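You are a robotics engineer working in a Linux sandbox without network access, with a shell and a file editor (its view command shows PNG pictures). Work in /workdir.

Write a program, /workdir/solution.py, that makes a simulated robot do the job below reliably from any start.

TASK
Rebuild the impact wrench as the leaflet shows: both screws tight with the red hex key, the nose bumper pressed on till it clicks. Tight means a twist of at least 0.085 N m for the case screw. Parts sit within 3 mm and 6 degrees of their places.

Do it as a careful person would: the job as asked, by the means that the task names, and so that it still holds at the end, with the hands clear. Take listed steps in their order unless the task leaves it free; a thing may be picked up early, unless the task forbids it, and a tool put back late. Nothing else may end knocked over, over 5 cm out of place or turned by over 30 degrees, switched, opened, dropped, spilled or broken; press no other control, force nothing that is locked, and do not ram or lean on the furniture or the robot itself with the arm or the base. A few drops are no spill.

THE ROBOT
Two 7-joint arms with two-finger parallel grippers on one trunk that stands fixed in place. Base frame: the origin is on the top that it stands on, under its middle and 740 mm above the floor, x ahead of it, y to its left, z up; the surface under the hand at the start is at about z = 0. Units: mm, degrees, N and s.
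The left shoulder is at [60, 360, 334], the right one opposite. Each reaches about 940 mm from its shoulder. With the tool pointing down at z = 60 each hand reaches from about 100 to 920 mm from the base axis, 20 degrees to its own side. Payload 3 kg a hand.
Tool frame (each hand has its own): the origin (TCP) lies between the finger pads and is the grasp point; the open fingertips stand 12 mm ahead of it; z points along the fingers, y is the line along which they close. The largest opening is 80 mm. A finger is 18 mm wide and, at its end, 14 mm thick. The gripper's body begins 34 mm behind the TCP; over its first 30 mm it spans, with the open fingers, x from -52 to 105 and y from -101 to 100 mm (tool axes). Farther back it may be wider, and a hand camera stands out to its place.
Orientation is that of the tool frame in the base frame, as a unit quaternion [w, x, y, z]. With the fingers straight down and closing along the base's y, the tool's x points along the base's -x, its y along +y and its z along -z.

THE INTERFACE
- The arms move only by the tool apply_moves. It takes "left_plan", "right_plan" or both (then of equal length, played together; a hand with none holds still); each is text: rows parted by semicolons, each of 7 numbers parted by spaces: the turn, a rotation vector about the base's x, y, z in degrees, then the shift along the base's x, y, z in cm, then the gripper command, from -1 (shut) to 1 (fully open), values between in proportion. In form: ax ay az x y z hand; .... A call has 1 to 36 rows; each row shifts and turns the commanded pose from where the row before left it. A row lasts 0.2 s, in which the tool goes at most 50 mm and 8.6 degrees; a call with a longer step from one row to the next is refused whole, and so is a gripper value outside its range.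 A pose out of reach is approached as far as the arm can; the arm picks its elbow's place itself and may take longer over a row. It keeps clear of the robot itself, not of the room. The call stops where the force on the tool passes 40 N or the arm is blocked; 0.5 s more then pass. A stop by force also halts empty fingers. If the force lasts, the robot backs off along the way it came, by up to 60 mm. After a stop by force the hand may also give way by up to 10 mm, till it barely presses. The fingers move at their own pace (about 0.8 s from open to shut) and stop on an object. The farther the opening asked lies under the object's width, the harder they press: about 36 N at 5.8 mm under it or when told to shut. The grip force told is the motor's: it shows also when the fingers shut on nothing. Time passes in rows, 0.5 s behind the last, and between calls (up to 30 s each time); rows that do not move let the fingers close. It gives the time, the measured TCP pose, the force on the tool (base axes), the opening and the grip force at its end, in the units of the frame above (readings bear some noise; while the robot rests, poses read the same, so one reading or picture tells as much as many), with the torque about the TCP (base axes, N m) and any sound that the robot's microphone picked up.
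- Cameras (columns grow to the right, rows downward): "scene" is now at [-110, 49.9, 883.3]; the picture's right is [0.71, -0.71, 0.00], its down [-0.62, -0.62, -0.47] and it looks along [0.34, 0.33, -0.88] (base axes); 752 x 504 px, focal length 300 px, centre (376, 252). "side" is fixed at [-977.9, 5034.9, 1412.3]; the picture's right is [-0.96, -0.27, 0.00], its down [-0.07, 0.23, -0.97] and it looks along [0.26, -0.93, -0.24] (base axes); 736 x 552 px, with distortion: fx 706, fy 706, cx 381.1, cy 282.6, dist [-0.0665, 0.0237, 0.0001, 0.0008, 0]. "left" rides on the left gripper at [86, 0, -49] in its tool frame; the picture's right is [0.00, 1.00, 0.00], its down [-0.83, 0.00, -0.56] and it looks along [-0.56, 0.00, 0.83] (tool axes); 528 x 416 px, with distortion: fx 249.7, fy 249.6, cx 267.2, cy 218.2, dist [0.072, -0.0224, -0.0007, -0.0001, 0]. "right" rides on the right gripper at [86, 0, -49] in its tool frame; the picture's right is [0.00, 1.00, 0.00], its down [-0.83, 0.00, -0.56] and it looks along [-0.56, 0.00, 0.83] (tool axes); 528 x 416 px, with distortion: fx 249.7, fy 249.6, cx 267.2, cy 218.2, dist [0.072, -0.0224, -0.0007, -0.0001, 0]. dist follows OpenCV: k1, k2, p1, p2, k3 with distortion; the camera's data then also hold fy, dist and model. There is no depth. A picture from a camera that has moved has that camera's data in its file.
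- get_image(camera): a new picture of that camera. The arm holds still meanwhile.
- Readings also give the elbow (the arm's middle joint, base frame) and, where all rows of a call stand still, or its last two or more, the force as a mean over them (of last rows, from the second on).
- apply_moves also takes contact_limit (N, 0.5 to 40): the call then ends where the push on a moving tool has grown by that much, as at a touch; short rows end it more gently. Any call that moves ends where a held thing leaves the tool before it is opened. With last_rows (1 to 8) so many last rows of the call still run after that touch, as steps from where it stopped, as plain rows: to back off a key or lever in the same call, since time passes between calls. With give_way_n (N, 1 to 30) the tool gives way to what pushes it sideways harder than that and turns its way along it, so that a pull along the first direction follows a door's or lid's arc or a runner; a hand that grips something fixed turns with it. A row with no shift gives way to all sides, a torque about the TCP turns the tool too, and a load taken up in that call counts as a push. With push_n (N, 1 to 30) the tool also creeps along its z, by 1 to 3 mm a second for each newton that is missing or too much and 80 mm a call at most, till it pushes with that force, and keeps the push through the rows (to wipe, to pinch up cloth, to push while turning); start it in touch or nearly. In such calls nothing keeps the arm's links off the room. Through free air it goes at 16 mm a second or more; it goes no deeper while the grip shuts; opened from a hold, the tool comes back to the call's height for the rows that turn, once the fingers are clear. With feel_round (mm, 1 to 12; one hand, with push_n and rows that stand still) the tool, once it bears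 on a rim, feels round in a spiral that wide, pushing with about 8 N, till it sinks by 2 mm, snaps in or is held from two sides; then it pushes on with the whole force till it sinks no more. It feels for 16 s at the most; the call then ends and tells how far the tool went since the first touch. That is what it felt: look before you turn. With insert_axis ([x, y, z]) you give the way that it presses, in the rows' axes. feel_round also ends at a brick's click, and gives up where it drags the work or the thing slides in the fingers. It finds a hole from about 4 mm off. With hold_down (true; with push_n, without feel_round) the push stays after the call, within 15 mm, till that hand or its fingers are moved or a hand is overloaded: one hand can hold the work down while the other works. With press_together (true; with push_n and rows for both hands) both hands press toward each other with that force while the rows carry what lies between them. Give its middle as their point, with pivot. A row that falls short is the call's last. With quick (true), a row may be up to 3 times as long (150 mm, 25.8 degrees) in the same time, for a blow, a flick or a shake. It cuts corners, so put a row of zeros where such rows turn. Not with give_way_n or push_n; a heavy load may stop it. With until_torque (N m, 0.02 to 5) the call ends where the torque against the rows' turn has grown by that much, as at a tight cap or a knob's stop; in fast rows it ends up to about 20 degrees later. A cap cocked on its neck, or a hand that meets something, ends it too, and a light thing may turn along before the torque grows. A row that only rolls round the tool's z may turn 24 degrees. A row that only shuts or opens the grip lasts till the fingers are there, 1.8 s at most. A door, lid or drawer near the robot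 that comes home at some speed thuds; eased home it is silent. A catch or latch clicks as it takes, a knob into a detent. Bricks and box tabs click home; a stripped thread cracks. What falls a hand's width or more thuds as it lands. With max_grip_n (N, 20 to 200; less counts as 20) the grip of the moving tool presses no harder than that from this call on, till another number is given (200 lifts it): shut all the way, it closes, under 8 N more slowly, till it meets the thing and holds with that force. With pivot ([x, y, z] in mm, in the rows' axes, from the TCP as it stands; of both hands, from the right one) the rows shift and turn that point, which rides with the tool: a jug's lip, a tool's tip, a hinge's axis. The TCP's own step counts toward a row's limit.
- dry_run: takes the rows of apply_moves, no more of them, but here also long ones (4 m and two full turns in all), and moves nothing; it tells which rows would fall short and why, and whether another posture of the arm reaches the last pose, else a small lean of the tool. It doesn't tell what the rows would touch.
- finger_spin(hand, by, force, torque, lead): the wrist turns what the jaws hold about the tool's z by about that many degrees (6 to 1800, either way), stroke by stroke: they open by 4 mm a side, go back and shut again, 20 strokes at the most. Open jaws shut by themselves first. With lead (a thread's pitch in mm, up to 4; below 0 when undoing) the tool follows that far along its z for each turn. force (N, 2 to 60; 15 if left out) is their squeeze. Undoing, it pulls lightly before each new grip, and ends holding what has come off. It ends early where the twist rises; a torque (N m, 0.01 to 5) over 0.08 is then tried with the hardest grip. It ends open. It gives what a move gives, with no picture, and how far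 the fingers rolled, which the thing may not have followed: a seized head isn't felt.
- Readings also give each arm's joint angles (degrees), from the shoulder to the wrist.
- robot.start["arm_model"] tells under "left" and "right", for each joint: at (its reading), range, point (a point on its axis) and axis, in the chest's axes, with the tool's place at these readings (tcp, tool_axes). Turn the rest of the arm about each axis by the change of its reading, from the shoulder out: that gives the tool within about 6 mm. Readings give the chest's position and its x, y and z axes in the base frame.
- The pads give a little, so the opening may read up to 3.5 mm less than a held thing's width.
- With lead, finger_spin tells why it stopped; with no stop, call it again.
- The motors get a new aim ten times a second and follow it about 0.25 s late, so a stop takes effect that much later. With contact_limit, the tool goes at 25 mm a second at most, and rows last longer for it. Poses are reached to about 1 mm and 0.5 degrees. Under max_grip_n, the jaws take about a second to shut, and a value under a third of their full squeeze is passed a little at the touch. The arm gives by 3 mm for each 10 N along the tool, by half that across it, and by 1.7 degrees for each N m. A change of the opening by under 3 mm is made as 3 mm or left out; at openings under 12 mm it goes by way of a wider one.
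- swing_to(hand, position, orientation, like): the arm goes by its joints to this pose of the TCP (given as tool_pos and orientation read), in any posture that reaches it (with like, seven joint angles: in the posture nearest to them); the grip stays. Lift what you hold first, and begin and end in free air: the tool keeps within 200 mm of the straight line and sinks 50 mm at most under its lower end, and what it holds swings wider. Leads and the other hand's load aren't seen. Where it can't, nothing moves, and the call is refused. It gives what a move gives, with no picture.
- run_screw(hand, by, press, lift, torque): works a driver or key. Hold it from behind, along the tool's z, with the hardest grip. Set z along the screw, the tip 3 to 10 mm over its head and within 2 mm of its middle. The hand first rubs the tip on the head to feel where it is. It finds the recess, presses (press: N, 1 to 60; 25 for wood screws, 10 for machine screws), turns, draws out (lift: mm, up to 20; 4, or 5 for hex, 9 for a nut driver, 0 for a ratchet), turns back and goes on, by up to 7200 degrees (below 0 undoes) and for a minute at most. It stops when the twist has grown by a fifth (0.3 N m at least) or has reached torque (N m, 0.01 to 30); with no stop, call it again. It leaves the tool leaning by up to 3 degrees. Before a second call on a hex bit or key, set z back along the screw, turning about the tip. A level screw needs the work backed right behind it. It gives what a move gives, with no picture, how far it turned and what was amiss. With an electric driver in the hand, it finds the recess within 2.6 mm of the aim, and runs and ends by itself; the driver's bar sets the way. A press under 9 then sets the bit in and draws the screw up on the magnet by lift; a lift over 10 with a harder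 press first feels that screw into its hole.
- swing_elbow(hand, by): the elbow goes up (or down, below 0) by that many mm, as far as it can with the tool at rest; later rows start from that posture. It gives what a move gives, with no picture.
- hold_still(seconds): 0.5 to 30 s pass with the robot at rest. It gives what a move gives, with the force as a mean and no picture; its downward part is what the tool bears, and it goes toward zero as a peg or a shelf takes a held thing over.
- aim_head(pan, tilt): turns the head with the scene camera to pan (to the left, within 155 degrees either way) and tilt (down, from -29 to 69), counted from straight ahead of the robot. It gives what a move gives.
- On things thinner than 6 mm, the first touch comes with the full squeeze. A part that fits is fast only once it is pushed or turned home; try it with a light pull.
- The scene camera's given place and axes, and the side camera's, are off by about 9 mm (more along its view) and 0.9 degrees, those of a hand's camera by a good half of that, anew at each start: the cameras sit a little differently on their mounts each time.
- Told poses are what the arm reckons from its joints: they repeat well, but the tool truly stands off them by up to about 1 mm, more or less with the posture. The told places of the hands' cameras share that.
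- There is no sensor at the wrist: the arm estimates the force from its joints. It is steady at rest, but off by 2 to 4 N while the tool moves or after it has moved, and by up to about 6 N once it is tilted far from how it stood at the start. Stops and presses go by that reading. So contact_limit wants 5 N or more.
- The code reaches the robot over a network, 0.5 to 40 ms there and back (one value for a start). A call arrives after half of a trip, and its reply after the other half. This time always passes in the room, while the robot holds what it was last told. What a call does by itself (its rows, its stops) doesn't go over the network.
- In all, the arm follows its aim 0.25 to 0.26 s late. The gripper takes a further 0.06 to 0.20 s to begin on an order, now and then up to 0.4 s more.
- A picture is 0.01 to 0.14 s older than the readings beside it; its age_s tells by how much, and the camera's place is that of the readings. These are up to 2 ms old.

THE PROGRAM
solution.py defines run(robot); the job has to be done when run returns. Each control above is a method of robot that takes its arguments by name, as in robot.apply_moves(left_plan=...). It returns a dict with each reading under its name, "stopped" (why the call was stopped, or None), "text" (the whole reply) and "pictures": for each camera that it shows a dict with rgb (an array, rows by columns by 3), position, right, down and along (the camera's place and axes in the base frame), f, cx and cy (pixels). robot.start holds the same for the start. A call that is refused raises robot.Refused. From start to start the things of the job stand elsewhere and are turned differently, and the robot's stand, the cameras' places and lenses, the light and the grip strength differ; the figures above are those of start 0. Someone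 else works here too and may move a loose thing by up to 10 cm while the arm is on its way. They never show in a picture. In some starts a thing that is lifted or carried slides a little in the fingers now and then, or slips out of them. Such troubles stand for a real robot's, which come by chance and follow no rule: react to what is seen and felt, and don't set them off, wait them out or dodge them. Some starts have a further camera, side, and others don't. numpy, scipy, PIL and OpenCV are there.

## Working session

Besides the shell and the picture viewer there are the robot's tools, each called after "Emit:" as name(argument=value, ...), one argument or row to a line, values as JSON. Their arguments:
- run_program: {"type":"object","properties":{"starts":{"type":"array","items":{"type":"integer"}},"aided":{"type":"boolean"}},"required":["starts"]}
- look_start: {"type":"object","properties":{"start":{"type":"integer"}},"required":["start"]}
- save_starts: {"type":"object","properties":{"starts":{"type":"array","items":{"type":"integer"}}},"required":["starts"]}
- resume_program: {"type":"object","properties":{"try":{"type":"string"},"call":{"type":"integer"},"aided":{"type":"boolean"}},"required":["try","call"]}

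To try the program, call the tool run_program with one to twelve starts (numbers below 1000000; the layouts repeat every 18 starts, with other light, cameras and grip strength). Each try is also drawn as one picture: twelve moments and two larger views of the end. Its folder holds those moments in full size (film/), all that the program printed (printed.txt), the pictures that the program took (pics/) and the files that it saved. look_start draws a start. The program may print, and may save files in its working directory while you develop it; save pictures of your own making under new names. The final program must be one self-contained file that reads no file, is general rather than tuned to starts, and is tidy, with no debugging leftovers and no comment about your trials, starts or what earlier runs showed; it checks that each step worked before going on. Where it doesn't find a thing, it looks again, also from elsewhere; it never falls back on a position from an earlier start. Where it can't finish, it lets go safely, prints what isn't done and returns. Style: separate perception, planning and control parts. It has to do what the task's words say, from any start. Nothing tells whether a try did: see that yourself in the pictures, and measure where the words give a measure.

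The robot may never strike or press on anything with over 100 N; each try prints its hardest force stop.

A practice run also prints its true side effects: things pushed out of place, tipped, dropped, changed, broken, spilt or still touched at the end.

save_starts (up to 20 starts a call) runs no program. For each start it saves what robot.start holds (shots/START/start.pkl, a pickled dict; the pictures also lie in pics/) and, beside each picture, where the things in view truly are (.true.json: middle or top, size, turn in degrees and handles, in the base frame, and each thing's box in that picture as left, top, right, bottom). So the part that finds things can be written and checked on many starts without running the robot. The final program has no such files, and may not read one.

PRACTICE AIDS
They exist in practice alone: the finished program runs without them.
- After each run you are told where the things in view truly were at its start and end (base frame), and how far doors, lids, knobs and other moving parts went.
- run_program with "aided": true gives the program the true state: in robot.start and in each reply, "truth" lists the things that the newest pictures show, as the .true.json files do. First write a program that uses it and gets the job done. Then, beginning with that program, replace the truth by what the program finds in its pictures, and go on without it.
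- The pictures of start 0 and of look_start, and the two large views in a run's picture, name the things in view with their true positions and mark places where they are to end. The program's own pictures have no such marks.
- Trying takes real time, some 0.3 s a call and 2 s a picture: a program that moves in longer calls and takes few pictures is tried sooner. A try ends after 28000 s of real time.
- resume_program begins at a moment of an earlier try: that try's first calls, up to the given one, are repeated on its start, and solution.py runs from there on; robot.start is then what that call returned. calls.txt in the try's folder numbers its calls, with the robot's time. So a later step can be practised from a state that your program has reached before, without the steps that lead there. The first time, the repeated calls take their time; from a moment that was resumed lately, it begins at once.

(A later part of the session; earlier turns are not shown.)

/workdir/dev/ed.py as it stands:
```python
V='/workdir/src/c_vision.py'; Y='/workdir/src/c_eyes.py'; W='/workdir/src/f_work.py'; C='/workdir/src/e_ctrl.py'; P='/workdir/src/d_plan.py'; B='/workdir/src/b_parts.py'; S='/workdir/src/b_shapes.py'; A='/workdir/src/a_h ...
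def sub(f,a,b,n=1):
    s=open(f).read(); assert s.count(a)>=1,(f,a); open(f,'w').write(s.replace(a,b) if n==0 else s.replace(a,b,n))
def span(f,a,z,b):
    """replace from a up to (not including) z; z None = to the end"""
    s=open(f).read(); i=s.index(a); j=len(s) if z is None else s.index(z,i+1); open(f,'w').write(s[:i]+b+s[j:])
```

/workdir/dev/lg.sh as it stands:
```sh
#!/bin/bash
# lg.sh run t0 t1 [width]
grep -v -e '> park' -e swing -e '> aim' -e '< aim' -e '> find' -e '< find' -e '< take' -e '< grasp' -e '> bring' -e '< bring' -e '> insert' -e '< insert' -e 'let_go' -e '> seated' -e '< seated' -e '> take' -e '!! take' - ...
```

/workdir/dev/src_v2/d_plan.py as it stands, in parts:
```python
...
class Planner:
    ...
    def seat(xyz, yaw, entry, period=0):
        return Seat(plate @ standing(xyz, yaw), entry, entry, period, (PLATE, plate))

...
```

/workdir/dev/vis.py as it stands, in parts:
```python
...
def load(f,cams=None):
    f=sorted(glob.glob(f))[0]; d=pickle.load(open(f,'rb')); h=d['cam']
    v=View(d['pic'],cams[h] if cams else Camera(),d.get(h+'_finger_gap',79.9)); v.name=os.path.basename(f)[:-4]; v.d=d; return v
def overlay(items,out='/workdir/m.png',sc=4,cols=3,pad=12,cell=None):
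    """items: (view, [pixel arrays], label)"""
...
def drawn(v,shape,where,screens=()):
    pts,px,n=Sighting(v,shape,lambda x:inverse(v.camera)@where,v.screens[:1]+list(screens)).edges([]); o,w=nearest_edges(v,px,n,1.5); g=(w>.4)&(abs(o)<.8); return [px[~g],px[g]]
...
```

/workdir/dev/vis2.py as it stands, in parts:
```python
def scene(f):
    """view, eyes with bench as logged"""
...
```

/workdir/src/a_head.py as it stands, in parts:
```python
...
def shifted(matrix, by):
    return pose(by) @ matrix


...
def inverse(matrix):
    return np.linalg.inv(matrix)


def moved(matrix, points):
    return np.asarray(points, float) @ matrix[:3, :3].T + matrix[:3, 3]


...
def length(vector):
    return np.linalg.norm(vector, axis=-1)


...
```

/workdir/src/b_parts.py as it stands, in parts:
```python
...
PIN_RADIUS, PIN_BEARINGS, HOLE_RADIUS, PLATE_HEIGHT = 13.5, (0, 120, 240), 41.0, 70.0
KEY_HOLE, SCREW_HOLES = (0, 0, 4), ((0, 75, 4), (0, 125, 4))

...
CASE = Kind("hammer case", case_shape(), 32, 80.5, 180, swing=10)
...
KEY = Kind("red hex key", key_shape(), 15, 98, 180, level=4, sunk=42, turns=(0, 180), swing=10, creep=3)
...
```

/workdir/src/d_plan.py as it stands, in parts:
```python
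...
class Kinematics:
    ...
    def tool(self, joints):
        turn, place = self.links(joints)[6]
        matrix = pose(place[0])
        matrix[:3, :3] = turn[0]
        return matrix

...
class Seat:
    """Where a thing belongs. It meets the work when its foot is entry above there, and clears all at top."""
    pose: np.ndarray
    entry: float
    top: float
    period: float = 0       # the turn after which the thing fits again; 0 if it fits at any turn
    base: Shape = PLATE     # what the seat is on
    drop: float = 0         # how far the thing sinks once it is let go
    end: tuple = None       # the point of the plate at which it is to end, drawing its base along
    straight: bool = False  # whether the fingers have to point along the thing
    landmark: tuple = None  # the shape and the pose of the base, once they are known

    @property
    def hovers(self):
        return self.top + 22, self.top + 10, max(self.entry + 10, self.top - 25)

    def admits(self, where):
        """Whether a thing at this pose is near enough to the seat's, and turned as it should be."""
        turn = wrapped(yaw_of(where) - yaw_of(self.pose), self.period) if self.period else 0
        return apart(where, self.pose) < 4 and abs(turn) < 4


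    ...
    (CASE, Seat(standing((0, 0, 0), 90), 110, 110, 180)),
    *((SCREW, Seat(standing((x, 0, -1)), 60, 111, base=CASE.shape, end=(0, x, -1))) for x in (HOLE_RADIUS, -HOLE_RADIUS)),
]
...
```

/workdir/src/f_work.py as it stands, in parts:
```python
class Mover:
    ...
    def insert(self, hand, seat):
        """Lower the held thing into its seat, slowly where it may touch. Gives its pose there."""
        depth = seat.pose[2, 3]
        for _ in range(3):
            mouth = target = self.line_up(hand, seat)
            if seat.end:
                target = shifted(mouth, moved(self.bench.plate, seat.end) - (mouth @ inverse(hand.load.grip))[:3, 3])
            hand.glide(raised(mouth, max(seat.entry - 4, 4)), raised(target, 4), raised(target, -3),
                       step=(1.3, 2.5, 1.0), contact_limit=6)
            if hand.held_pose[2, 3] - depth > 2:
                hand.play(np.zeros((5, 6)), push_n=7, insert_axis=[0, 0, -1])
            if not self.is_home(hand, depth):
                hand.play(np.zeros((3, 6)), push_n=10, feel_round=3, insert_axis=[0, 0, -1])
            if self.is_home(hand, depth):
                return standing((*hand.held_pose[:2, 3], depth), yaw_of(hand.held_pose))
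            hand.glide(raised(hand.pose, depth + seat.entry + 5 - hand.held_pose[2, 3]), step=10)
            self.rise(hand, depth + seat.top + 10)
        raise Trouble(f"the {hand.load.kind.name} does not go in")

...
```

```bash
cd /workdir; cat src/c_vision.py; tail -n +38 src/b_shapes.py
```

```text
# =============================================================================
# Perception
# =============================================================================

MOUNT = pose((86, 0, -49.3), (0, -34.23, 0)) @ pose(turn=(0, 0, 90))
BENCH = np.array([(0, -560), (760, 680)])


def nudged(where, values):
    """A pose shifted by the first three values, and turned about its origin by the other three."""
    matrix = pose(where[:3, 3] + values[:3], values[3:6])
    matrix[:3, :3] = matrix[:3, :3] @ where[:3, :3]
    return matrix


class Camera:
    """What has been learnt of a hand's camera: how it sits off its mount, and how it shows the bench's wood."""

    def __init__(self):
        self.offset = np.zeros(6)
        self.wood = None


class View:
    """One picture of a hand's camera, with its lens and the pose of the hand."""

    def __init__(self, picture, source, gap):
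        self.source, self.gap = source, gap
        axes = np.array([picture["right"], picture["down"], picture["along"]], float).T
        self.told = pose(picture["position"], Rotation.from_matrix(axes).as_rotvec(degrees=True))
        self.tool = self.told @ inverse(MOUNT)
        self.screens = [(fingers_shape(gap), self.tool)]
        self.focal = np.array([picture["f"], picture.get("fy", picture["f"])], float)
        self.centre = np.array([picture["cx"], picture["cy"]], float)
        self.dist = np.array(picture.get("dist", np.zeros(5)), float)
        self.rgb = np.asarray(picture["rgb"], np.float32)
        self.size = np.array(self.rgb.shape[1::-1])
        slopes = [ndimage.gaussian_filter(self.rgb, (0.8, 0.8, 0), order=order) for order in ((0, 1, 0), (1, 0, 0))]
        self.slopes = np.concatenate(slopes, 2)
        self.painted = {}

    @property
    def camera(self):
        return self.camera_at(self.source.offset)

    def camera_at(self, offset):
        return self.told @ pose(offset[:3], offset[3:6])

    @cached_property
    def colours(self):
        """Each pixel's redness, yellowness and lightness against the wood of the bench."""
        logs = np.log(cv2.GaussianBlur(self.rgb, (0, 0), 0.7) + 4)
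        colours = np.dstack([logs[..., 0] - logs[..., 1], logs[..., 1] - logs[..., 2], logs[..., 1]])
        if self.source.wood is None:
            pixels = self.project(lattice(range(150, 500, 10), range(-450, 550, 10), [0]))
            self.source.wood = np.median(sample(colours, pixels[self.inside(pixels)]), 0)
        colours = colours - self.source.wood
        wooden = length(colours[..., :2]) < 0.05
        return colours - (0, 0, np.median(colours[wooden, 2]) if wooden.mean() > 0.03 else 0)

    @cached_property
    def clear(self):
        """One for the pixels that show something other than the fingers."""
        mask = np.ones(self.rgb.shape[:2], np.uint8)
        for shape, where in self.screens:
            for solid in shape.solids:
                hull = cv2.convexHull(self.project(moved(where, solid.corners())).astype(np.int32))
                cv2.fillConvexPoly(mask, hull, 0)
        return cv2.erode(mask, np.ones((7, 7)), borderValue=0)

    def cells(self, points):
        """The rows and columns at which points show, or the nearest on the picture's border."""
        return tuple(np.moveaxis(np.clip(self.project(points) + 0.5, 0, self.size - 1).astype(int), -1, 0)[::-1])

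    def shows(self, points):
        return self.clear[self.cells(points)] > 0

    def likeness(self, paint, points):
        """How like a paint the picture is where points show, and whether they do show."""
        if paint not in self.painted:
            self.painted[paint] = (paint.likeness(self.colours) * self.clear).astype(np.float32)
        cells = self.cells(points)
        return self.painted[paint][cells], self.clear[cells]

    def pixels(self, points):
        """Where points, given in the camera's frame, show in the picture."""
        depth = np.maximum(points[..., 2], 1.0)
        x, y = points[..., 0] / depth, points[..., 1] / depth
        k1, k2, p1, p2, k3 = self.dist
        r2 = np.minimum(x * x + y * y, 2.5)
        swell = 1 + r2 * (k1 + r2 * (k2 + r2 * k3))
        bent = [x * swell + 2 * p1 * x * y + p2 * (r2 + 2 * x * x), y * swell + p1 * (r2 + 2 * y * y) + 2 * p2 * x * y]
        return np.stack(bent, -1) * self.focal + self.centre

    def project(self, points):
        return self.pixels(moved(inverse(self.camera), points))

    def inside(self, pixels, margin=4):
        return np.all((pixels >= margin) & (pixels < self.size - margin), -1)

    def trusted(self, old, new):
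        """A pose as this view has measured it, but at its old distance if the view is too flat to tell that."""
        ray = new[:3, 3] - self.camera[:3, 3]
        level = ray * (1, 1, 0) / length(ray[:2])
        doubt = np.clip((np.degrees(np.arctan2(length(ray[:2]), -ray[2])) - 52) / 12, 0, 1)
        return shifted(new, doubt * ((old - new)[:3, 3] @ level) * level)

    def contrast(self, pixels, normals):
        """How fast the colour changes across edges at these pixels."""
        slopes = sample(self.slopes, pixels)
        return length(slopes[..., :3] * normals[..., :1] + slopes[..., 3:] * normals[..., 1:])


def sample(image, pixels):
    """The picture's values at pixels that need not be whole."""
    x = np.clip(pixels[..., 0], 0, image.shape[1] - 1.001)
    y = np.clip(pixels[..., 1], 0, image.shape[0] - 1.001)
    i, j = y.astype(int), x.astype(int)
    u, v = (x - j).astype(np.float32), (y - i).astype(np.float32)
    if image.ndim == 3:
        u, v = u[..., None], v[..., None]
    return (image[i, j] * (1 - u) + image[i, j + 1] * u) * (1 - v) + (image[i + 1, j] * (1 - u) + image[i + 1, j + 1] * u) * v


@dataclass
class Sighting:
    """A shape in a view. place(values) is its pose in the camera's frame; screens may hide it."""
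    view: View
    shape: Shape
    place: object
    screens: list = field(default_factory=list)

    def edges(self, values):
        """The visible edge points in the shape's frame, with their pixels and normals."""
        place = self.place(values)
        points, tangents = self.shape.edges(inverse(place)[:3, 3])
        ahead = moved(place, points)
        pixels = self.view.pixels(ahead)
        run = self.view.pixels(moved(place, points + 0.1 * tangents)) - pixels
        keep = self.view.inside(pixels) & (ahead[:, 2] > 20)
        keep &= length(run) > 0.03 * self.view.focal[0] / np.maximum(ahead[:, 2], 20)
        for screen, where in self.screens:
            into = inverse(where) @ self.view.camera
            keep &= ~screen.hides(moved(into, ahead), into[:3, 3])
        normals = run[keep, ::-1] * (1, -1) / length(run[keep])[:, None]
        return points[keep], pixels[keep], normals


def nearest_edges(view, pixels, normals, reach):
    """For each pixel, how far along its normal the picture has an edge, and a weight for that edge."""
    steps = np.arange(-reach - 1, reach + 1.01, 0.5)
    across = pixels[:, None] + steps[:, None] * normals[:, None]
    aside = normals[:, None, ::-1] * (0.7, -0.7)
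    strength = (view.contrast(across + aside, normals[:, None]) + view.contrast(across - aside, normals[:, None])) / 2
    left, middle, right = strength[:, :-2], strength[:, 1:-1], strength[:, 2:]
    merit = np.where((middle >= left) & (middle > right), middle, 0) * np.exp(-(steps[1:-1] / reach) ** 2)
    rows, best = np.arange(len(pixels)), merit.argmax(1)
    a, b, c = left[rows, best], middle[rows, best], right[rows, best]
    offsets = steps[1:-1][best] + 0.25 * (a - c) / np.minimum(a - 2 * b + c, -1e-6)
    found = merit[rows, best] > 0
    return np.where(found, offsets, 0), found * b * b / (b * b + 25)


@dataclass
class Fit:
    values: np.ndarray
    match: float
    count: int

    @property
    def support(self):
        """How many more of the edge points lie on edges than would by chance."""
        return (self.match - 0.2) * self.count


def fit_edges(sightings, start, sigmas, prior=None, reaches=(3, 2, 1.5, 1.5)):
    """Adjust the values till the shapes' edges lie on the pictures' edges, within sigmas of the prior."""
    values = np.array(start, float)
    prior = values.copy() if prior is None else np.array(prior, float)
    stiffness = np.diag(1 / np.square(np.array(sigmas, float)))
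    for reach in reaches:
        rows, offsets, weights = [], [], []
        for sighting in sightings:
            points, pixels, normals = sighting.edges(values)
            beside = [sighting.view.pixels(moved(sighting.place(values + 0.01 * unit), points))
                      for unit in np.eye(len(values))]
            rows.append((((np.array(beside) - pixels) * normals).sum(-1) / 0.01).T)
            offset, weight = nearest_edges(sighting.view, pixels, normals, reach)
            offsets.append(offset)
            weights.append(weight)
        rows, offsets, weights = np.concatenate(rows), np.concatenate(offsets), np.concatenate(weights)
        step = np.zeros(len(values))
        for _ in range(4):
            trust = weights / (1 + ((offsets - rows @ step) / (0.35 * reach)) ** 2) / 2.0
            normal = rows.T @ (rows * trust[:, None]) + stiffness
            step = np.linalg.solve(normal, rows.T @ (trust * offsets) + stiffness @ (prior - values))
        values += step
    agree = weights * np.exp(-((offsets - rows @ step) / 1.0) ** 2)
    return Fit(values, float(agree.mean()) if len(agree) else 0.0, len(agree))


def best_overlay(sighting, starts, shifts, liking=1.0):
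    """Of all the starting values, each with all the shifts, the one that puts the edges on the most contrast."""
    view, best, most = sighting.view, np.array(starts[0], float), 0
    for values in np.array(starts, float):
        points, _, normals = (column[::2] for column in sighting.edges(values))
        place = sighting.place(values)
        axes = np.array([sighting.place(values + unit)[:3, 3] - place[:3, 3] for unit in np.eye(6)[:3]])
        pixels = view.pixels(moved(place, points) + (shifts @ axes)[:, None])
        merits = liking * (np.minimum(view.contrast(pixels, normals), 12) * view.inside(pixels, 0)).sum(1) / (len(points) + 10)
        if merits.max() > most:
            best, most = np.r_[values[:3] + shifts[merits.argmax()], values[3:]], merits.max()
    return best


def paint_share(views, paint, points):
    """How like a paint the pictures are, on the whole, at each set of points. Also how much of each set shows."""
    total = shown = 0
    for view in views:
        likeness, shows = view.likeness(paint, points)
        total, shown = total + likeness, shown + shows
    seen = shown > 0
    return (total / np.maximum(shown, 1)).sum(-1) / np.maximum(seen.sum(-1), 1), seen.mean(-1)


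def colour_match(views, shape, spots, yaw):
    """How well the pictures' colours agree with a shape that stands at each of the spots, from 0 to 1."""
    match = 0
    for patch in shape.patches:
        (inside, seen), (outside, _) = (paint_share(views, patch.paint, spots[:, None] + moved(standing((0, 0, 0), yaw), points))
                                        for points in (patch.inside, patch.outside))
        match += (inside - outside) * np.minimum(1, 1.5 * seen) / len(shape.patches)
    return match


def likely_poses(views, shape, level, count, area=BENCH):
    """The upright poses on a level at which the pictures' colours are most like a shape's."""
    step = np.clip(shape.reach / 8, 3, 7)
    spots = lattice(*(np.arange(low, high, step) for low, high in area.T), [level])
    first = shape.patches[0]
    spots = spots[paint_share(views, first.paint, spots[:, None] + first.inside[:1])[0] > 0.25]
    if not len(spots):
        return []
    matches = np.array([colour_match(views, shape, spots, yaw) for yaw in shape.yaws])
    yaws, matches = np.array(shape.yaws)[matches.argmax(0)], matches.max(0)
    poses = []
    while len(poses) < count and matches.max() > 0.2:
        best = matches.argmax()
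        poses.append(standing(spots[best], yaws[best]))
        matches[length(spots - spots[best]) < max(15, 0.8 * shape.reach)] = 0
    return poses


def square(half, step):
    """Level shifts that cover a square."""
    ticks = np.arange(-half, half + 0.01, step)
    return lattice(ticks, ticks, [0])


def measure(view, shape, guess, screens, span, turns=(0,), rise=0.01, tilt=0.01, by_colour=False):
    """The pose near a guess at which a shape fits a picture best, and how well its edges match there.

    It is looked for within span sideways, at each of the turns; rise and tilt tell how far else it may be off.
    """
    sighting = Sighting(view, shape, lambda values: inverse(view.camera) @ nudged(guess, values), view.screens + screens)
    shifts = square(span, max(0.8, span / 10))
    liking = 0.3 + np.maximum(0, colour_match([view], shape, guess[:3, 3] + shifts, yaw_of(guess))) if by_colour else 1
    start = best_overlay(sighting, [(0, 0, 0, 0, 0, turn) for turn in turns], shifts, liking)
    spin = 5 if len(shape.turns) > 1 else 0.01
    fit = fit_edges([sighting], start, (span, span, rise, tilt, tilt, spin), np.r_[np.zeros(5), start[5]])
    return nudged(guess, fit.values), fit.match * min(1, fit.count / 25)


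def judge(views, shape, guess, screens, span, turns):
    """The pose near a guess at which a shape stands, and how sure that is by edges and colours, from 0 to 1."""
    top = moved(guess, shape.patches[0].inside)
    showing = sorted(views, key=lambda view: length(view.camera[:3, 3] - top[0]) + 500 * (1 - view.shows(top).mean()))
    fits = [measure(view, shape, guess, screens, span, turns, by_colour=True) for view in showing[:2] if shape.curves]
    where, match = max(fits, key=lambda fit: fit[1], default=(guess, 0.6))
    return where, match * colour_match(views, shape, where[None, :3, 3], yaw_of(where))[0]
class Prism:
    """An upright convex prism; its outline runs counterclockwise."""
    outline: np.ndarray
    low: float
    high: float

    def blocks(self, points, rays):
        sides = np.roll(self.outline, -1, 0) - self.outline
        normals = np.c_[sides[:, 1], -sides[:, 0], np.zeros(len(sides))] / length(sides)[:, None]
        limits = np.r_[(normals[:, :2] * self.outline).sum(1), self.high, -self.low] - SKIN
        normals = np.r_[normals, [[0, 0, 1], [0, 0, -1]]]
        rate = rays @ normals.T
        rate[np.abs(rate) < 1e-9] = 1e-9
        cross = (limits - points @ normals.T) / rate
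        return np.where(rate < 0, cross, 0).max(1) < np.where(rate > 0, cross, 1).min(1)

    def corners(self):
        return np.concatenate([np.c_[self.outline, np.full(len(self.outline), z)] for z in (self.low, self.high)])

    def column(self, where):
        low, high = self.outline.min(0), self.outline.max(0)
        x, y, top = moved(where, (*(low + high) / 2, self.high))
        return x, y, yaw_of(where), *(high - low) / 2, 0, top


def rectangle(half_x, half_y, at=(0, 0)):
    return np.array([(1, -1), (1, 1), (-1, 1), (-1, -1)]) * (half_x, half_y) + np.array(at, float)


def circle(radius, z, at=(0, 0), arc=(0, 360), count=None):
    """Points and tangents along a level circle."""
    count = count or int(np.clip(np.radians(arc[1] - arc[0]) * radius / 1.2, 6, 90))
    angles = np.radians(arc[0] + (np.arange(count) + 0.5) / count * (arc[1] - arc[0]))
    c, s, o = np.cos(angles), np.sin(angles), np.zeros(count)
    return np.c_[at[0] + radius * c, at[1] + radius * s, o + z], np.c_[-s, c, o]


def line(start, end, count=None):
    """Points and tangents along a straight edge, short of its ends."""
    start, run = np.array(start, float), np.subtract(end, start)
    count = count or int(np.clip(length(run) / 1.3, 2, 40))
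    shares = (np.arange(count) + 0.8) / (count + 0.6)
    return start + shares[:, None] * run, np.tile(run / length(run), (count, 1))


def border(outline, z):
    return [line((*a, z), (*b, z)) for a, b in zip(outline, np.roll(outline, -1, 0))]


def uprights(outline, low, high):
    return [line((*corner, low), (*corner, high)) for corner in outline]


@dataclass(frozen=True)
class Paint:
    """A range of colours: redness, yellowness and lightness, as logarithms against the wood of the bench."""
    low: tuple
    high: tuple

    def likeness(self, colours):
        beyond = np.maximum(np.maximum(self.low - colours, colours - self.high), 0) / (0.04, 0.05, 0.18)
        return np.exp(-(beyond ** 2).sum(-1))


@dataclass
class Patch:
    """Points of a shape that show in a paint, and points round them that do not."""
    paint: Paint
    inside: np.ndarray
    outside: np.ndarray


def rings(*circles, count=8):
    """Points on level circles (radius, z)."""
    return np.concatenate([circle(radius, z, count=count)[0] for radius, z in circles])


def lattice(xs, ys, zs):
    return np.stack(np.meshgrid(xs, ys, zs, indexing="ij"), -1).reshape(-1, 3).astype(float)


class Shape:
    """Solids that hide things, edges and flanks of tubes that show in a picture, and patches of colour.

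    The colours are tried at each of the yaws, and then the edges at each of the turns from the best yaw.
    """

    def __init__(self, solids, edges=(), flanks=(), patches=(), yaws=(0,), turns=(0,)):
        self.solids, self.curves, self.flanks = list(solids), list(edges), list(flanks)
        self.patches, self.yaws, self.turns = patches, yaws, turns
        self.corners = np.concatenate([solid.corners() for solid in self.solids])
        self.reach = length(self.corners[:, :2]).max()

    def columns(self, where):
        """Upright columns that cover the shape at this pose."""
        if tilt_of(where) < 10:
            return [solid.column(where) for solid in self.solids]
        corners = moved(where, self.corners)
        middle = corners[:, :2].mean(0)
        return [(*middle, 0, 0, 0, length(corners[:, :2] - middle).max(), corners[:, 2].max())]

    def hides(self, points, eye):
        hidden = np.zeros(len(points), bool)
        for solid in self.solids:
            hidden |= solid.blocks(points, eye - points)
        return hidden

    def edges(self, eye):
        """The points and tangents of the edges that can be seen from the eye."""
        curves = list(self.curves)
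        for tube in self.flanks:
            toward = eye[:2] - tube.at
            spread = np.degrees(np.arccos(min(1.0, tube.radius / max(length(toward), 1e-6))))
            for side in (spread, -spread):
                foot = tube.at + tube.radius * heading(np.degrees(np.arctan2(toward[1], toward[0])) + side)[:2]
                curves.append(line((*foot, tube.low), (*foot, tube.high)))
        points, tangents = (np.concatenate(column) for column in zip(*curves))
        seen = ~self.hides(points, eye)
        return points[seen], tangents[seen]
```

```bash
cd /workdir; cp -r src dev/src_v3; cat > /tmp/e1.py <<'EOF'
exec(open('/workdir/dev/ed.py').read())
sub(P,"    end: tuple = None       # the point of the plate at which it is to end, drawing its base along\n","    ends: tuple = ()        # points of the plate; it is to end at the nearest, drawing its base along\n")
sub(P,"base=CASE.shape, end=(0, x, -1))) for x","base=CASE.shape, ends=PLATE_HOLES)) for x")
sub(B,"KEY_HOLE, SCREW_HOLES =","PLATE_HOLES = (0, HOLE_RADIUS, -1), (0, -HOLE_RADIUS, -1)\nKEY_HOLE, SCREW_HOLES =")
sub(W,"""            if seat.end:
                target = shifted(mouth, moved(self.bench.plate, seat.end) - (mouth @ inverse(hand.load.grip))[:3, 3])
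""","""            if seat.ends:
                miss = min(moved(self.bench.plate, seat.ends) - (mouth @ inverse(hand.load.grip))[:3, 3], key=length)
                target = shifted(mouth, miss * min(1, 4 / length(miss)))
""")
EOF
python3 /tmp/e1.py; cat runs/031_start57*/printed.txt; bash dev/lg.sh 031_start57 520 1000 150 | cut -c1-170 | head -150
```

```text
t942 #473 Trouble a screw does not come tight
t997 #506 Gone the red hex key does not stay where it is meant to be
t1182 #617 Trouble the red hex key is not to be seen
t1269 #669 Trouble the red hex key is not to be seen
t1354 #721 Trouble the red hex key is not to be seen
t1442 #773 Trouble the red hex key is not to be seen
t1442 #773 Trouble the red hex key is not to be seen
Stopped because the red hex key is not to be seen. Not done: tighten a case screw; tighten a case screw; put the key back; press the nose bumper on.
522 #384 l <226.7 -310 114.4 y179.7 t0.2> F [0.7 1 -0.1] gap 31.3 {cl: 8} 
523 #385 l <226.7 -310 114.4 y179.7 t0.2> F [0.5 0.8 0 ] gap 14.3 
525 #386 l <227.9 -309.6 161 y179.7 t0.2> F [0.4 0.8 -1.2] gap 14.3 
526 #388 l <228 -309.5 230.1 y179.7 t0.2> F [0.3 0.8 -1.8] gap 14.3 
530 grip m0.71 [0 0.2 0.2 0.3 -1 0.2] err[-1 0.6 -2.5] yaw0 tilt0
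530 M hammer case m0.52 [-0.7 1.3 -0.7 0 0 -0.5] err[0 0.3 -1.2] yaw-1 tilt0
532 #393 l <286.1 42.4 257.1 y119.7 t1.1> F [-0.6 1.7 0.7] gap 14.3 
532 grip m0.68 [0.1 0.2 0.1 0.3 -0.9 0.3] err[-0.4 0.3 -2.2] yaw0 tilt1
532 M hammer case m0.55 [-0.9 1.2 -0.9 0 0 -0.5] err[-0.2 0.2 -1.4] yaw-1 tilt0
533 #395 l <285.9 42.1 255.4 y119.7 t1.1> F [-0.6 1.6 0.5] gap 14.3 
533 MISS key l 1.11 tool -0.50 -0.99 grip 0.42 -0.21 tilt 1
595 #396 run_s l <282.5 48.1 248.5 y-26.8 t1.8> F [0 2.2 -0.9] gap 14.3  turned: 0 | stopped: the bit has found no recess
597 #397 l <282.3 48.6 259.2 y-26.8 t1.8> F [0.3 1 -1.5] gap 14.3 
597 grip m0.68 [0.1 0.3 0.1 0 -0.6 0.2] err[0 0 -1.9] yaw0 tilt2
597 M hammer case m0.69 [-1.1 0.9 -0.8 0 0 0.9] err[-0.4 -0.1 -1.3] yaw1 tilt0
598 #399 l <283.9 41.8 257.7 y-25.8 t0.8> F [-1.6 1.3 0.1] gap 14.3 
598 grip m0.68 [0.2 0.3 0 -0.1 -0.6 0.3] err[-0.5 0.6 -2.3] yaw0 tilt1
598 M hammer case m0.69 [-1 1.2 -0.8 0 0 1.2] err[-0.3 0.2 -1.3] yaw1 tilt0
599 #401 l <284.7 41.7 255.2 y-25.8 t0.9> F [-1.6 1.5 -0.3] gap 14.3 
599 MISS key l 0.81 tool 0.74 0.32 grip -0.67 -0.30 tilt 1
642 #402 run_s l <276.6 56.5 244.7 y119.8 t4.2> F [-0.5 2.2 -1.3] gap 14.3  turned: 209 | stopped: the bit has left its recess
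643 #403 l <275.8 57.4 259 y119.6 t4.1> F [1 0.7 -1.2] gap 14.3 
643 grip m0.39 [-0.8 -0.3 0.8 0.7 -1 1 ] err[-2.8 2.8 1.1] yaw-1 tilt6
643 M hammer case m0.58 [-1.4 1 -0.6 0 0 -0.2] err[-0.7 0 -1.1] yaw0 tilt0
644 #405 l <285.4 40.8 258.1 y119.6 t1.4> F [0.1 1.4 -1.6] gap 14.3 
644 grip m0.47 [-1.2 -0.3 1.4 0.8 -1.4 1 ] err[-2.1 3.7 1 ] yaw-1 tilt3
644 M hammer case m0.54 [-1 1.3 -0.7 0 0 -0.4] err[-0.3 0.3 -1.2] yaw-1 tilt0
645 #407 l <285.5 41 256.6 y120.1 t1.7> F [0.6 1 -0.1] gap 14.3 
645 MISS key l 4.03 tool 3.71 -1.55 grip 4.77 -0.88 tilt 4
709 #408 run_s l <282.9 44.6 263.3 y88.7 t0.5> F [0 1.2 -2 ] gap 13.9  turned: 552
710 #409 l <282.9 44.6 271.4 y89.4 t0.5> F [-0.9 2.3 -1.6] gap 13.9 
710 grip m0.65 [-0.5 -0.2 7.5 0.6 -6.3 0.9] err[-0.5 7.2 1.6] yaw-2 tilt3
710 M hammer case m0.57 [-1.2 1.2 -0.5 0 0 -0.5] err[-0.4 0.2 -1 ] yaw-1 tilt0
711 #411 l <285.6 42.7 266.3 y89.2 t5.6> F [-0.1 4.8 1.9] gap 14.3 
711 grip m0.63 [0.2 0 0.1 0.1 -0.1 0.2] err[-0.4 4.9 0.7] yaw-1 tilt7
711 M hammer case m0.49 [-1.5 -1 -0.6 0 0 0.1] err[-0.8 0 -1.1] yaw0 tilt0
712 #413 l <284.5 41.9 262.5 y89.8 t6.4> F [0.4 4.4 -0.6] gap 13.9 
712 MISS key l 7.09 tool 6.92 1.32 grip 5.90 0.57 tilt 6
736 #414 run_s l <282.6 30.7 217.1 y-0.9 t0.6> F [0.2 1.9 -2.6] gap 13.9  turned: 0 | stopped: the bit has slid off the head
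739 #415 l <282.4 30.7 266.4 y-0.9 t0.6> F [0 2.5 -1.4] gap 13.9 
739 grip m0.51 [0.2 0.2 -0.2 0.6 -1.1 -0.1] err[14.6 -3.3 3.8] yaw-1 tilt9
739 M hammer case m0.58 [-0.8 -0.5 -0.5 0 0 0 ] err[-1.1 0.5 -1 ] yaw0 tilt0
741 #417 l <286.3 40.1 265.1 y-1.6 t7.4> F [-0.2 1.5 -1.9] gap 13.9 
741 grip m0.38 [-0.1 0.3 0 0.5 -1.7 -0.1] err[15.9 -3.4 1.5] yaw-1 tilt17
741 M hammer case m0.62 [-0.5 -0.5 -0.9 0 0 0.2] err[-0.7 0.5 -1.4] yaw0 tilt0
742 #419 l <286.5 40.1 263.4 y-1.2 t8.2> F [-0.3 1.1 -1.6] gap 13.9 
742 MISS key l 15.95 tool 15.57 2.62 grip 15.78 3.12 tilt 18
756 #420 run_s l <275.2 42 185.1 y-1.2 t8.1> F [0.6 0.7 -1.5] gap 13.9  turned: 0 | stopped: no touch within 4 cm
761 #421 l <285.6 40.4 267 y-1.2 t8.1> F [-0.1 1.3 -3.1] gap 13.9 
761 grip m0.39 [-0.4 0.3 0.8 0 -2.3 -0.1] err[15.9 -2.6 0.8] yaw-1 tilt18
761 M hammer case m0.64 [-0.7 -0.6 -0.8 0 0 0.2] err[-1 0.4 -1.3] yaw0 tilt0
762 #423 l <285.1 39.6 266.4 y-1 t8.9> F [0 0.3 -2.4] gap 13.9 
762 grip m0.40 [0.2 0.3 -0.5 0.1 -1.8 -0.2] err[15.5 -2.2 1.7] yaw-1 tilt18
762 M hammer case m0.65 [-1 -0.6 -0.6 0 0 0.3] err[-1.3 0.4 -1.1] yaw0 tilt0
763 #425 l <285.5 39.6 262.8 y-1 t8.3> F [-0.1 2.1 -2 ] gap 13.9 
763 MISS key l 14.03 tool 13.82 1.30 grip 13.43 1.94 tilt 18
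778 #426 run_s l <274.3 40.9 185.2 y-1 t8.3> F [-0.2 1.4 -1 ] gap 13.9  turned: 0 | stopped: no touch within 4 cm
782 #427 l <286.8 38.9 264.8 y-1 t8.3> F [-0.8 0.4 -2.1] gap 13.9 
782 grip m0.40 [-0.1 0.3 0.1 0.2 -2.2 -0.1] err[15.6 -2.5 1.4] yaw-2 tilt18
782 M hammer case m0.66 [-0.7 -0.6 -0.6 0 0 -0.2] err[-1 0.4 -1.1] yaw0 tilt0
783 #429 l <286 40.1 265.1 y-1 t8.4> F [-1 0.2 -1.2] gap 13.9 
783 grip m0.41 [-0.1 0.3 0.3 0.2 -1.7 0 ] err[15.4 -1.5 1.2] yaw-2 tilt18
783 M hammer case m0.65 [-1 -0.5 -0.5 0 0 0.7] err[-1.3 0.5 -1 ] yaw1 tilt0
784 #431 l <285.5 39.9 262.9 y0 t8.1> F [0.5 0.6 -1.5] gap 13.9 
784 MISS key l 16.08 tool 15.88 1.05 grip 15.22 1.50 tilt 18
799 #432 run_s l <273.8 41.1 185.2 y-0.1 t8.1> F [-0.1 0.7 -1.9] gap 13.9  turned: 0 | stopped: no touch within 4 cm
804 #433 l <284.5 39.2 267.3 y-0.1 t8.1> F [0.5 2.9 -3.4] gap 13.9 
804 grip m0.45 [0 0.2 0.5 0.3 0.4 -0.1] err[13 -1.5 0.4] yaw-1 tilt18
804 M hammer case m0.63 [-1 -0.7 -0.5 0 0 0 ] err[-1.3 0.3 -1 ] yaw0 tilt0
805 #435 l <285.8 40.5 265.5 y-0.1 t6.6> F [0 1.3 -2.5] gap 13.9 
805 grip m0.43 [0.1 0.2 0 0.3 0 -0.2] err[13.4 -1.1 1.9] yaw-1 tilt16
805 M hammer case m0.63 [-0.9 -0.3 -0.5 0 0 0.3] err[-1.2 0.7 -1 ] yaw0 tilt0
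806 #437 l <286.1 40.2 262.9 y-0.1 t6.6> F [-0.1 1.4 -1.7] gap 13.9 
806 MISS key l 13.68 tool 13.56 0.86 grip 13.29 1.15 tilt 16
820 #438 run_s l <276.9 41.6 185.3 y-0.1 t6.6> F [1.2 2.1 -2.5] gap 13.9  turned: 0 | stopped: no touch within 4 cm
825 #439 l <284.9 39.7 266.7 y-0.1 t6.6> F [1 2 -2.3] gap 13.9 
825 grip m0.38 [0.1 0.2 -0.3 0.3 -1 -0.2] err[14.4 -2.1 1.6] yaw-1 tilt16
825 M hammer case m0.63 [-0.8 -0.8 -0.5 0 0 0 ] err[-1.1 0.2 -1 ] yaw0 tilt0
826 #441 l <285.1 38.8 264.6 y-0.1 t7.4> F [-0.3 1.1 -1 ] gap 13.9 
826 grip m0.37 [-0.1 0.3 -0.1 0.3 -1.9 -0.2] err[15.7 -1.6 1.5] yaw-1 tilt17
826 M hammer case m0.67 [-0.6 -0.5 -0.9 0 0 0 ] err[-0.9 0.5 -1.4] yaw0 tilt0
827 #443 l <286.5 39.9 263.6 y-0.1 t8.3> F [-1.3 1.9 -0.9] gap 13.9 
827 MISS key l 14.63 tool 14.32 2.08 grip 14.57 2.60 tilt 18
842 #444 run_s l <274.5 40.7 185.4 y-0.1 t8.3> F [-0.1 2.8 -0.1] gap 13.9  turned: 0 | stopped: no touch within 4 cm
846 #445 l <287.1 38.7 265.7 y-0.1 t8.3> F [0.8 1.2 -2.4] gap 13.9 
846 grip m0.39 [-0.2 0.2 0.4 0.4 -1.7 -0.2] err[15.4 -1.9 0.8] yaw-1 tilt18
846 M hammer case m0.69 [-0.7 -0.7 -1.1 0 0 0.3] err[-1 0.3 -1.6] yaw0 tilt0
847 #447 l <287.1 40.3 264.6 y0.4 t8.3> F [0.8 1.4 -2.7] gap 13.9 
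847 grip m0.40 [-0.3 0.2 0.7 0.3 -2 -0.1] err[16 -1.1 0.4] yaw-1 tilt18
847 M hammer case m0.66 [-0.7 -0.2 -0.6 0 0 0.1] err[-1 0.8 -1.1] yaw0 tilt0
848 #449 l <284.8 40.1 263.4 y-0.1 t8.3> F [1.1 2 -1.9] gap 13.9 
848 MISS key l 17.94 tool 17.72 0.95 grip 17.81 1.15 tilt 18
863 #450 run_s l <274 40.9 186.3 y-0.1 t8.3> F [0.3 1.8 0.2] gap 13.9  turned: 0 | stopped: no touch within 4 cm
868 #451 l <286.7 39.4 265.8 y-0.1 t8.3> F [0.3 1.9 -3.2] gap 13.9 
868 grip m0.39 [-0.1 0.2 0.2 0.3 -0.3 -0.2] err[13.7 -1.1 1.1] yaw-1 tilt18
868 M hammer case m0.68 [-0.5 -0.7 -0.9 0 0 0.1] err[-0.8 0.3 -1.4] yaw0 tilt0
869 #453 l <286.5 39.4 264.4 y-0.1 t6.8> F [0.3 1.6 -2.1] gap 13.9 
869 grip m0.38 [0 0.2 -0.1 0.4 -1 -0.1] err[14.6 -1 1.9] yaw-1 tilt16
869 M hammer case m0.66 [-0.7 -0.5 -0.9 0 0 -0.2] err[-1 0.5 -1.4] yaw0 tilt0
870 #455 l <285.3 40.5 262.1 y-0.1 t7.4> F [1.2 2 -1.1] gap 13.9 
870 #456 l <286.6 40.3 263.5 y-0.1 t7.4> F [0.9 2.7 -1.4] gap 13.9 
870 MISS key l 14.39 tool 14.20 1.44 grip 14.44 1.98 tilt 17
885 #457 run_s l <275.7 41.4 184.9 y-0.1 t7.4> F [0.1 1.9 -0.8] gap 13.9  turned: 0 | stopped: no touch within 4 cm
890 #458 l <286.4 39.5 267.2 y-0.1 t7.3> F [0.9 1.3 -3.3] gap 13.9 
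890 grip m0.49 [4.5 0.2 2.8 0 -4.9 -0.3] err[13.5 -0.6 -0.7] yaw-1 tilt17
890 M hammer case m0.68 [-0.4 -0.7 -0.9 0 0 0 ] err[-0.7 0.3 -1.4] yaw0 tilt0
891 #460 l <291.8 39.8 267.4 y-0.6 t11.3> F [-0.2 1.1 -2.2] gap 13.9 
891 grip m0.51 [2.5 -0.1 4.4 -0.6 11.4 0.2] err[-0.9 0.1 -3.9] yaw-1 tilt21
891 M hammer case m0.70 [-0.9 -0.3 -0.6 0 0 -0.3] err[-1.2 0.7 -1.1] yaw0 tilt0
892 #463 l <291.5 40.3 322.6 y-0.6 t11.3> F [0.9 0.9 -3.2] gap 13.9 
896 grip m0.66 [0.8 0 -0.9 -0.6 0.7 0.1] err[0.3 0.6 -3.6] yaw-1 tilt9
896 M hammer case m0.55 [-0.6 -0.1 -0.7 0 0 -0.2] err[-0.9 0.9 -1.2] yaw0 tilt0
898 #467 l <279 37.9 271.3 y-150.5 t1> F [0.3 1.9 -0.4] gap 13.9 
898 grip m0.64 [0 -0.1 0 -0.5 0 -0.1] err[-1 -0.6 -4.3] yaw-1 tilt8
898 M hammer case m0.60 [-0.3 -0.1 -0.4 0 0 -1 ] err[-0.6 0.9 -0.9] yaw-1 tilt0
899 #469 l <280.9 37.8 270.3 y-151.4 t0.6> F [-0.5 2.6 -0.3] gap 13.9 
899 MISS key l 5.29 tool 4.83 2.14 grip 3.82 1.46 tilt 9
935 #470 run_s l <305.2 48.1 171.7 y-39.6 t18> F [0 1.9 -2 ] gap 13.9  turned: 37 | stopped: the bit has slid off the head
940 #471 l <282.8 70.7 264.2 y-39.6 t18> F [0.2 1.7 -1 ] gap 13.6 
941 #473 l <283 70.6 312 y-39.5 t18.1> F [-1.3 1.7 -1.2] gap 13.6 
941 !! tighten Trouble('a screw does not come tight')
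941 > put left seat<226.5 -310.1 4 y-0.2 t0>
946 grip m0.64 [4.2 0 3.8 0 10.9 -0.1] err[2.5 -0.1 -3.1] yaw0 tilt20
947 grip m0.70 [-0.2 0 0.2 -0.1 -0.1 -0.1] err[1.2 0.3 -4.5] yaw0 tilt9
949 #481 l <217.8 -309.6 180.8 y-179.6 t11> F [-0.5 1.8 -0.5] gap 13.6 
949 grip m0.66 [-0.1 0 0.1 -0.1 0 0 ] err[1.5 0.1 -3.8] yaw0 tilt9
949 #483 l <218 -309.5 178.5 y-179.6 t11> F [-0.2 1.7 -0.9] gap 13.6 
952 #484 l <217.7 -309.7 173.2 y-179.6 t10.9> F [-0.2 0.4 -0.8] gap 13.6 {cl: 6} T
953 #485 l <217.7 -310.6 173.1 y-179.7 t10.9> F [-1.4 1.1 5.8] gap 13.6 {push: 7} 
953 grip m0.67 [-0.9 0 0.5 0.7 -0.5 -0.3] err[0.1 -0.1 -5.2] yaw0 tilt9
970 #487 l <219.6 -311.7 170.7 y179 t10.7> F [-1.2 3.1 5.7] gap 13.6 {push: 10, feel: 3} went: [1.9, -1.2, -2.5]
970 grip m0.63 [-0.1 -0.1 -0.4 0.6 -2.6 -0.5] err[-2.3 0.1 -6.1] yaw0 tilt10
971 #489 l <219.3 -311.7 176.1 y179.8 t10.7> F [0 1.9 -2 ] gap 13.6 
972 #491 l <219.2 -311.8 217.8 y179.9 t10.8> F [0.9 1.5 -1.9] gap 13.6 
973 grip m0.67 [0 -0.1 -1.1 0.7 -1.2 -0.4] err[-0.5 0.1 -6 ] yaw0 tilt13
975 #495 l <218.1 -309.8 179.3 y179.7 t9.7> F [-1.3 2.5 -0.8] gap 13.6 
975 grip m0.63 [-0.9 -0.1 -0.5 0.6 -1.7 -0.4] err[-1.1 0 -6.1] yaw0 tilt11
976 #497 l <219.3 -309.6 177.7 y179.7 t9.7> F [0 2.1 -0.5] gap 13.6 
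978 #498 l <218.2 -310 170.1 y-179.7 t9.2> F [0.1 2.3 0.7] gap 13.6 {cl: 6} T
980 #499 l <218 -310.3 170.1 y-179.7 t9.1> F [-0.6 3.3 6.2] gap 13.6 {push: 7} 
980 grip m0.65 [-0.9 -0.1 -0.7 0.6 -1.5 -0.3] err[-1.3 -0.4 -6 ] yaw0 tilt12
993 #501 l <218.1 -306.4 99.1 y178.8 t9.7> F [-0.3 1.7 1 ] gap 13.9 {push: 10, feel: 3} went: [0.2, 4, -71.1] | : it sank and bears again, or is held 
995 #502 l <218.2 -306.4 98.9 y178.8 t9.7> F [-0.1 1.7 -0.7] gap 22.9 
996 #503 l <218 -306.2 113.9 y178.8 t9.7> F [-0.1 1.8 -2.5] gap 22.9 
997 #505 l <218 -306.1 155.6 y178.9 t9.8> F [0.8 1.5 -2.6] gap 22.9 
997 M red hex key m0.14 [1.3 4.8 0 0 0 -6.2] err[28.2 -36.7 13.2] yaw74 tilt137
997 !! put Gone('the red hex key does not stay where it is meant to be')
997 > search <232.9 -321.6 4 y-1.3 t0>
```

```bash
cd /workdir; ls runs/031_start57*/ | grep -E '^0(39|40|41|42)' | tr '\n' ' '; cat dev/show.py dev/vis.py dev/pre.py dev/vis2.py
```

```text
0392_aim_key.pkl 0394_aim_key.pkl 0398_aim_key.pkl 0400_aim_key.pkl 0404_aim_key.pkl 0406_aim_key.pkl 0410_aim_key.pkl 0412_aim_key.pkl 0416_aim_key.pkl 0418_aim_key.pkl 0422_aim_key.pkl 0424_aim_key.pkl 0428_aim_key.pkl exec(open('/workdir/dev/pre.py').read())
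# show.py run pattern... : crops round the jig (or whole with 'full')
items=[]; args=sys.argv[2:]; whole='full' in args
for a in [a for a in args if a!='full']:
    v,E,H=scene('/workdir/runs/%s*/%s*.pkl'%(sys.argv[1],a))
    px=full(v) if whole else v.project(moved(E.bench.plate,lattice([-50,50],[-55,55],[0,115])))
    items.append((v,[np.clip(px,0,v.size-1)],v.name))
overlay(items,cell=480,cols=3,pad=0)
import pickle,glob,json,time,os,sys
def load(f,cams=None):
    f=sorted(glob.glob(f))[0]; d=pickle.load(open(f,'rb')); h=d['cam']
    v=View(d['pic'],cams[h] if cams else Camera(),d.get(h+'_finger_gap',79.9)); v.name=os.path.basename(f)[:-4]; v.d=d; return v
def overlay(items,out='/workdir/m.png',sc=4,cols=3,pad=12,cell=None):
    """items: (view, [pixel arrays], label)"""
    ims=[]
    for v,pxs,label in items:
        P=np.concatenate(pxs) if len(pxs) and sum(map(len,pxs)) else np.array([[0,0],v.size-1.])
        lo=np.clip(P.min(0)-pad,0,v.size-20).astype(int); hi=np.clip(P.max(0)+pad,lo+20,v.size).astype(int)
        k=sc if cell is None else cell/max(hi-lo)
        im=v.rgb[lo[1]:hi[1],lo[0]:hi[0],::-1]; im=(255*(im/255)**0.75).astype(np.uint8)
        im=cv2.resize(im,None,fx=k,fy=k,interpolation=cv2.INTER_CUBIC)
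        for j,px in enumerate(pxs):
            for p in (px-lo+0.5)*k-0.5: cv2.circle(im,tuple(int(c) for c in np.round(p*8)),8,[(0,0,255),(0,255,0),(255,255,0),(255,0,255)][j%4],-1,cv2.LINE_AA,3)
        if v.size[0]==528: im=np.ascontiguousarray(im[::-1,::-1])
        cv2.putText(im,label,(3,14),0,.45,(0,255,255)); ims.append(im)
    H=max(i.shape[0] for i in ims);W=max(i.shape[1] for i in ims); cols=min(cols,len(ims))
    M=np.zeros((H*((len(ims)+cols-1)//cols),W*cols,3),np.uint8)
    for k,i in enumerate(ims): M[(k//cols)*H:(k//cols)*H+i.shape[0],(k%cols)*W:(k%cols)*W+i.shape[1]]=i
    cv2.imwrite(out,M)
def drawn(v,shape,where,screens=()):
    pts,px,n=Sighting(v,shape,lambda x:inverse(v.camera)@where,v.screens[:1]+list(screens)).edges([]); o,w=nearest_edges(v,px,n,1.5); g=(w>.4)&(abs(o)<.8); return [px[~g],px[g]]
np.set_printoptions(precision=2,suppress=True,linewidth=170)
RUNS=sorted(glob.glob('/workdir/runs/021_*'))+['/workdir/runs/022_start28']+sorted(glob.glob('/workdir/runs/024_*'))
for f in ('src/a_head.py','src/b_shapes.py','src/b_parts.py','src/c_vision.py','src/c_eyes.py','src/d_plan.py','dev/vis.py'): exec(open('/workdir/'+f).read())
KINDS={k.name:k for k in COUNTS}
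def tpose(t): return standing((*t['centre'][:2],t['foot_top_z'][0]),t['yaw'] if KINDS[t['name']].period else 0)
def truths(V):
    T={}
    for v in V:
        for t in v.d.get('truth',[]):
            if not any(length(np.subtract(t['centre'],o['centre']))<5 for o in T.setdefault(t['name'],[])): T[t['name']].append(t)
    return T
exec(open('/workdir/dev/vis2.py').read())
def scene(f):
    """view, eyes with bench as logged"""
    E=Eyes(None,Bench()); v=load(f,E.cameras); d=v.d
    for s,(o,w) in d['cams'].items(): E.cameras[s].offset=o; E.cameras[s].wood=w
    E.bench.fixtures={globals()[n]:p for n,p in d['fixtures'].items()}; E.bench.things=[Thing(KINDS[n],p,f) for n,p,f in d['things']]
    class H: side=d['cam']; load=None; gap=v.gap; pose=v.tool
    if H.side in d['held']: n,g,p=d['held'][H.side]; H.load=Load(Thing(KINDS[n],p),inverse(g))
    E.look=lambda h:v
    return v,E,H
def full(v): return np.array([[12,12],[515,403.]])
ST0=pickle.load(open(sorted(glob.glob('/workdir/shots/*/start.pkl'))[0],'rb'))
class FH:
    def __init__(s,side,q): s.side=side; s.kinematics=Kinematics(ST0['arm_model'][side],ST0['chest position']); s.planner=ArmPlanner(s.kinematics); s.joints=np.array(q,float)
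def planner_at(f):
    v,E,H=scene(f); return Planner({s:FH(s,v.d[s+'_joint angles']) for s in OTHER},E.bench),E.bench,v,H
```

```bash
cd /workdir; cat > dev/t40.py <<'EOF'
exec(open('/workdir/dev/pre.py').read())
items=[]
for a in sys.argv[2:]:
    v,E,H=scene('/workdir/runs/%s*/%s*.pkl'%(sys.argv[1],a))
    where=v.tool@inverse(H.load.grip)
    items.append((v,drawn(v,KEY.shape,where)+[np.array([[130,100],[400,403.]])],v.name))
    print([t for t in v.d['truth'] if t['name']=='red hex key'])
overlay(items,cell=520,cols=3,pad=0)
EOF
python3 dev/t40.py 031_start57 0400 0412 0422
```

```text
[{'name': 'red hex key', 'centre': [286.0, 41.0, 205.0], 'size': [78.0, 15.0, 116.0], 'yaw': 154.0, 'tilt': 1, 'foot_top_z': [146.0, 264.0]}]
[{'name': 'red hex key', 'centre': [286.0, 39.0, 203.0], 'size': [78.0, 15.0, 116.0], 'yaw': -91.0, 'tilt': 7, 'foot_top_z': [141.0, 265.0]}]
[{'name': 'red hex key', 'centre': [271.0, 44.0, 203.0], 'size': [78.0, 15.0, 116.0], 'yaw': 179.0, 'tilt': 18, 'foot_top_z': [136.0, 271.0]}]
```

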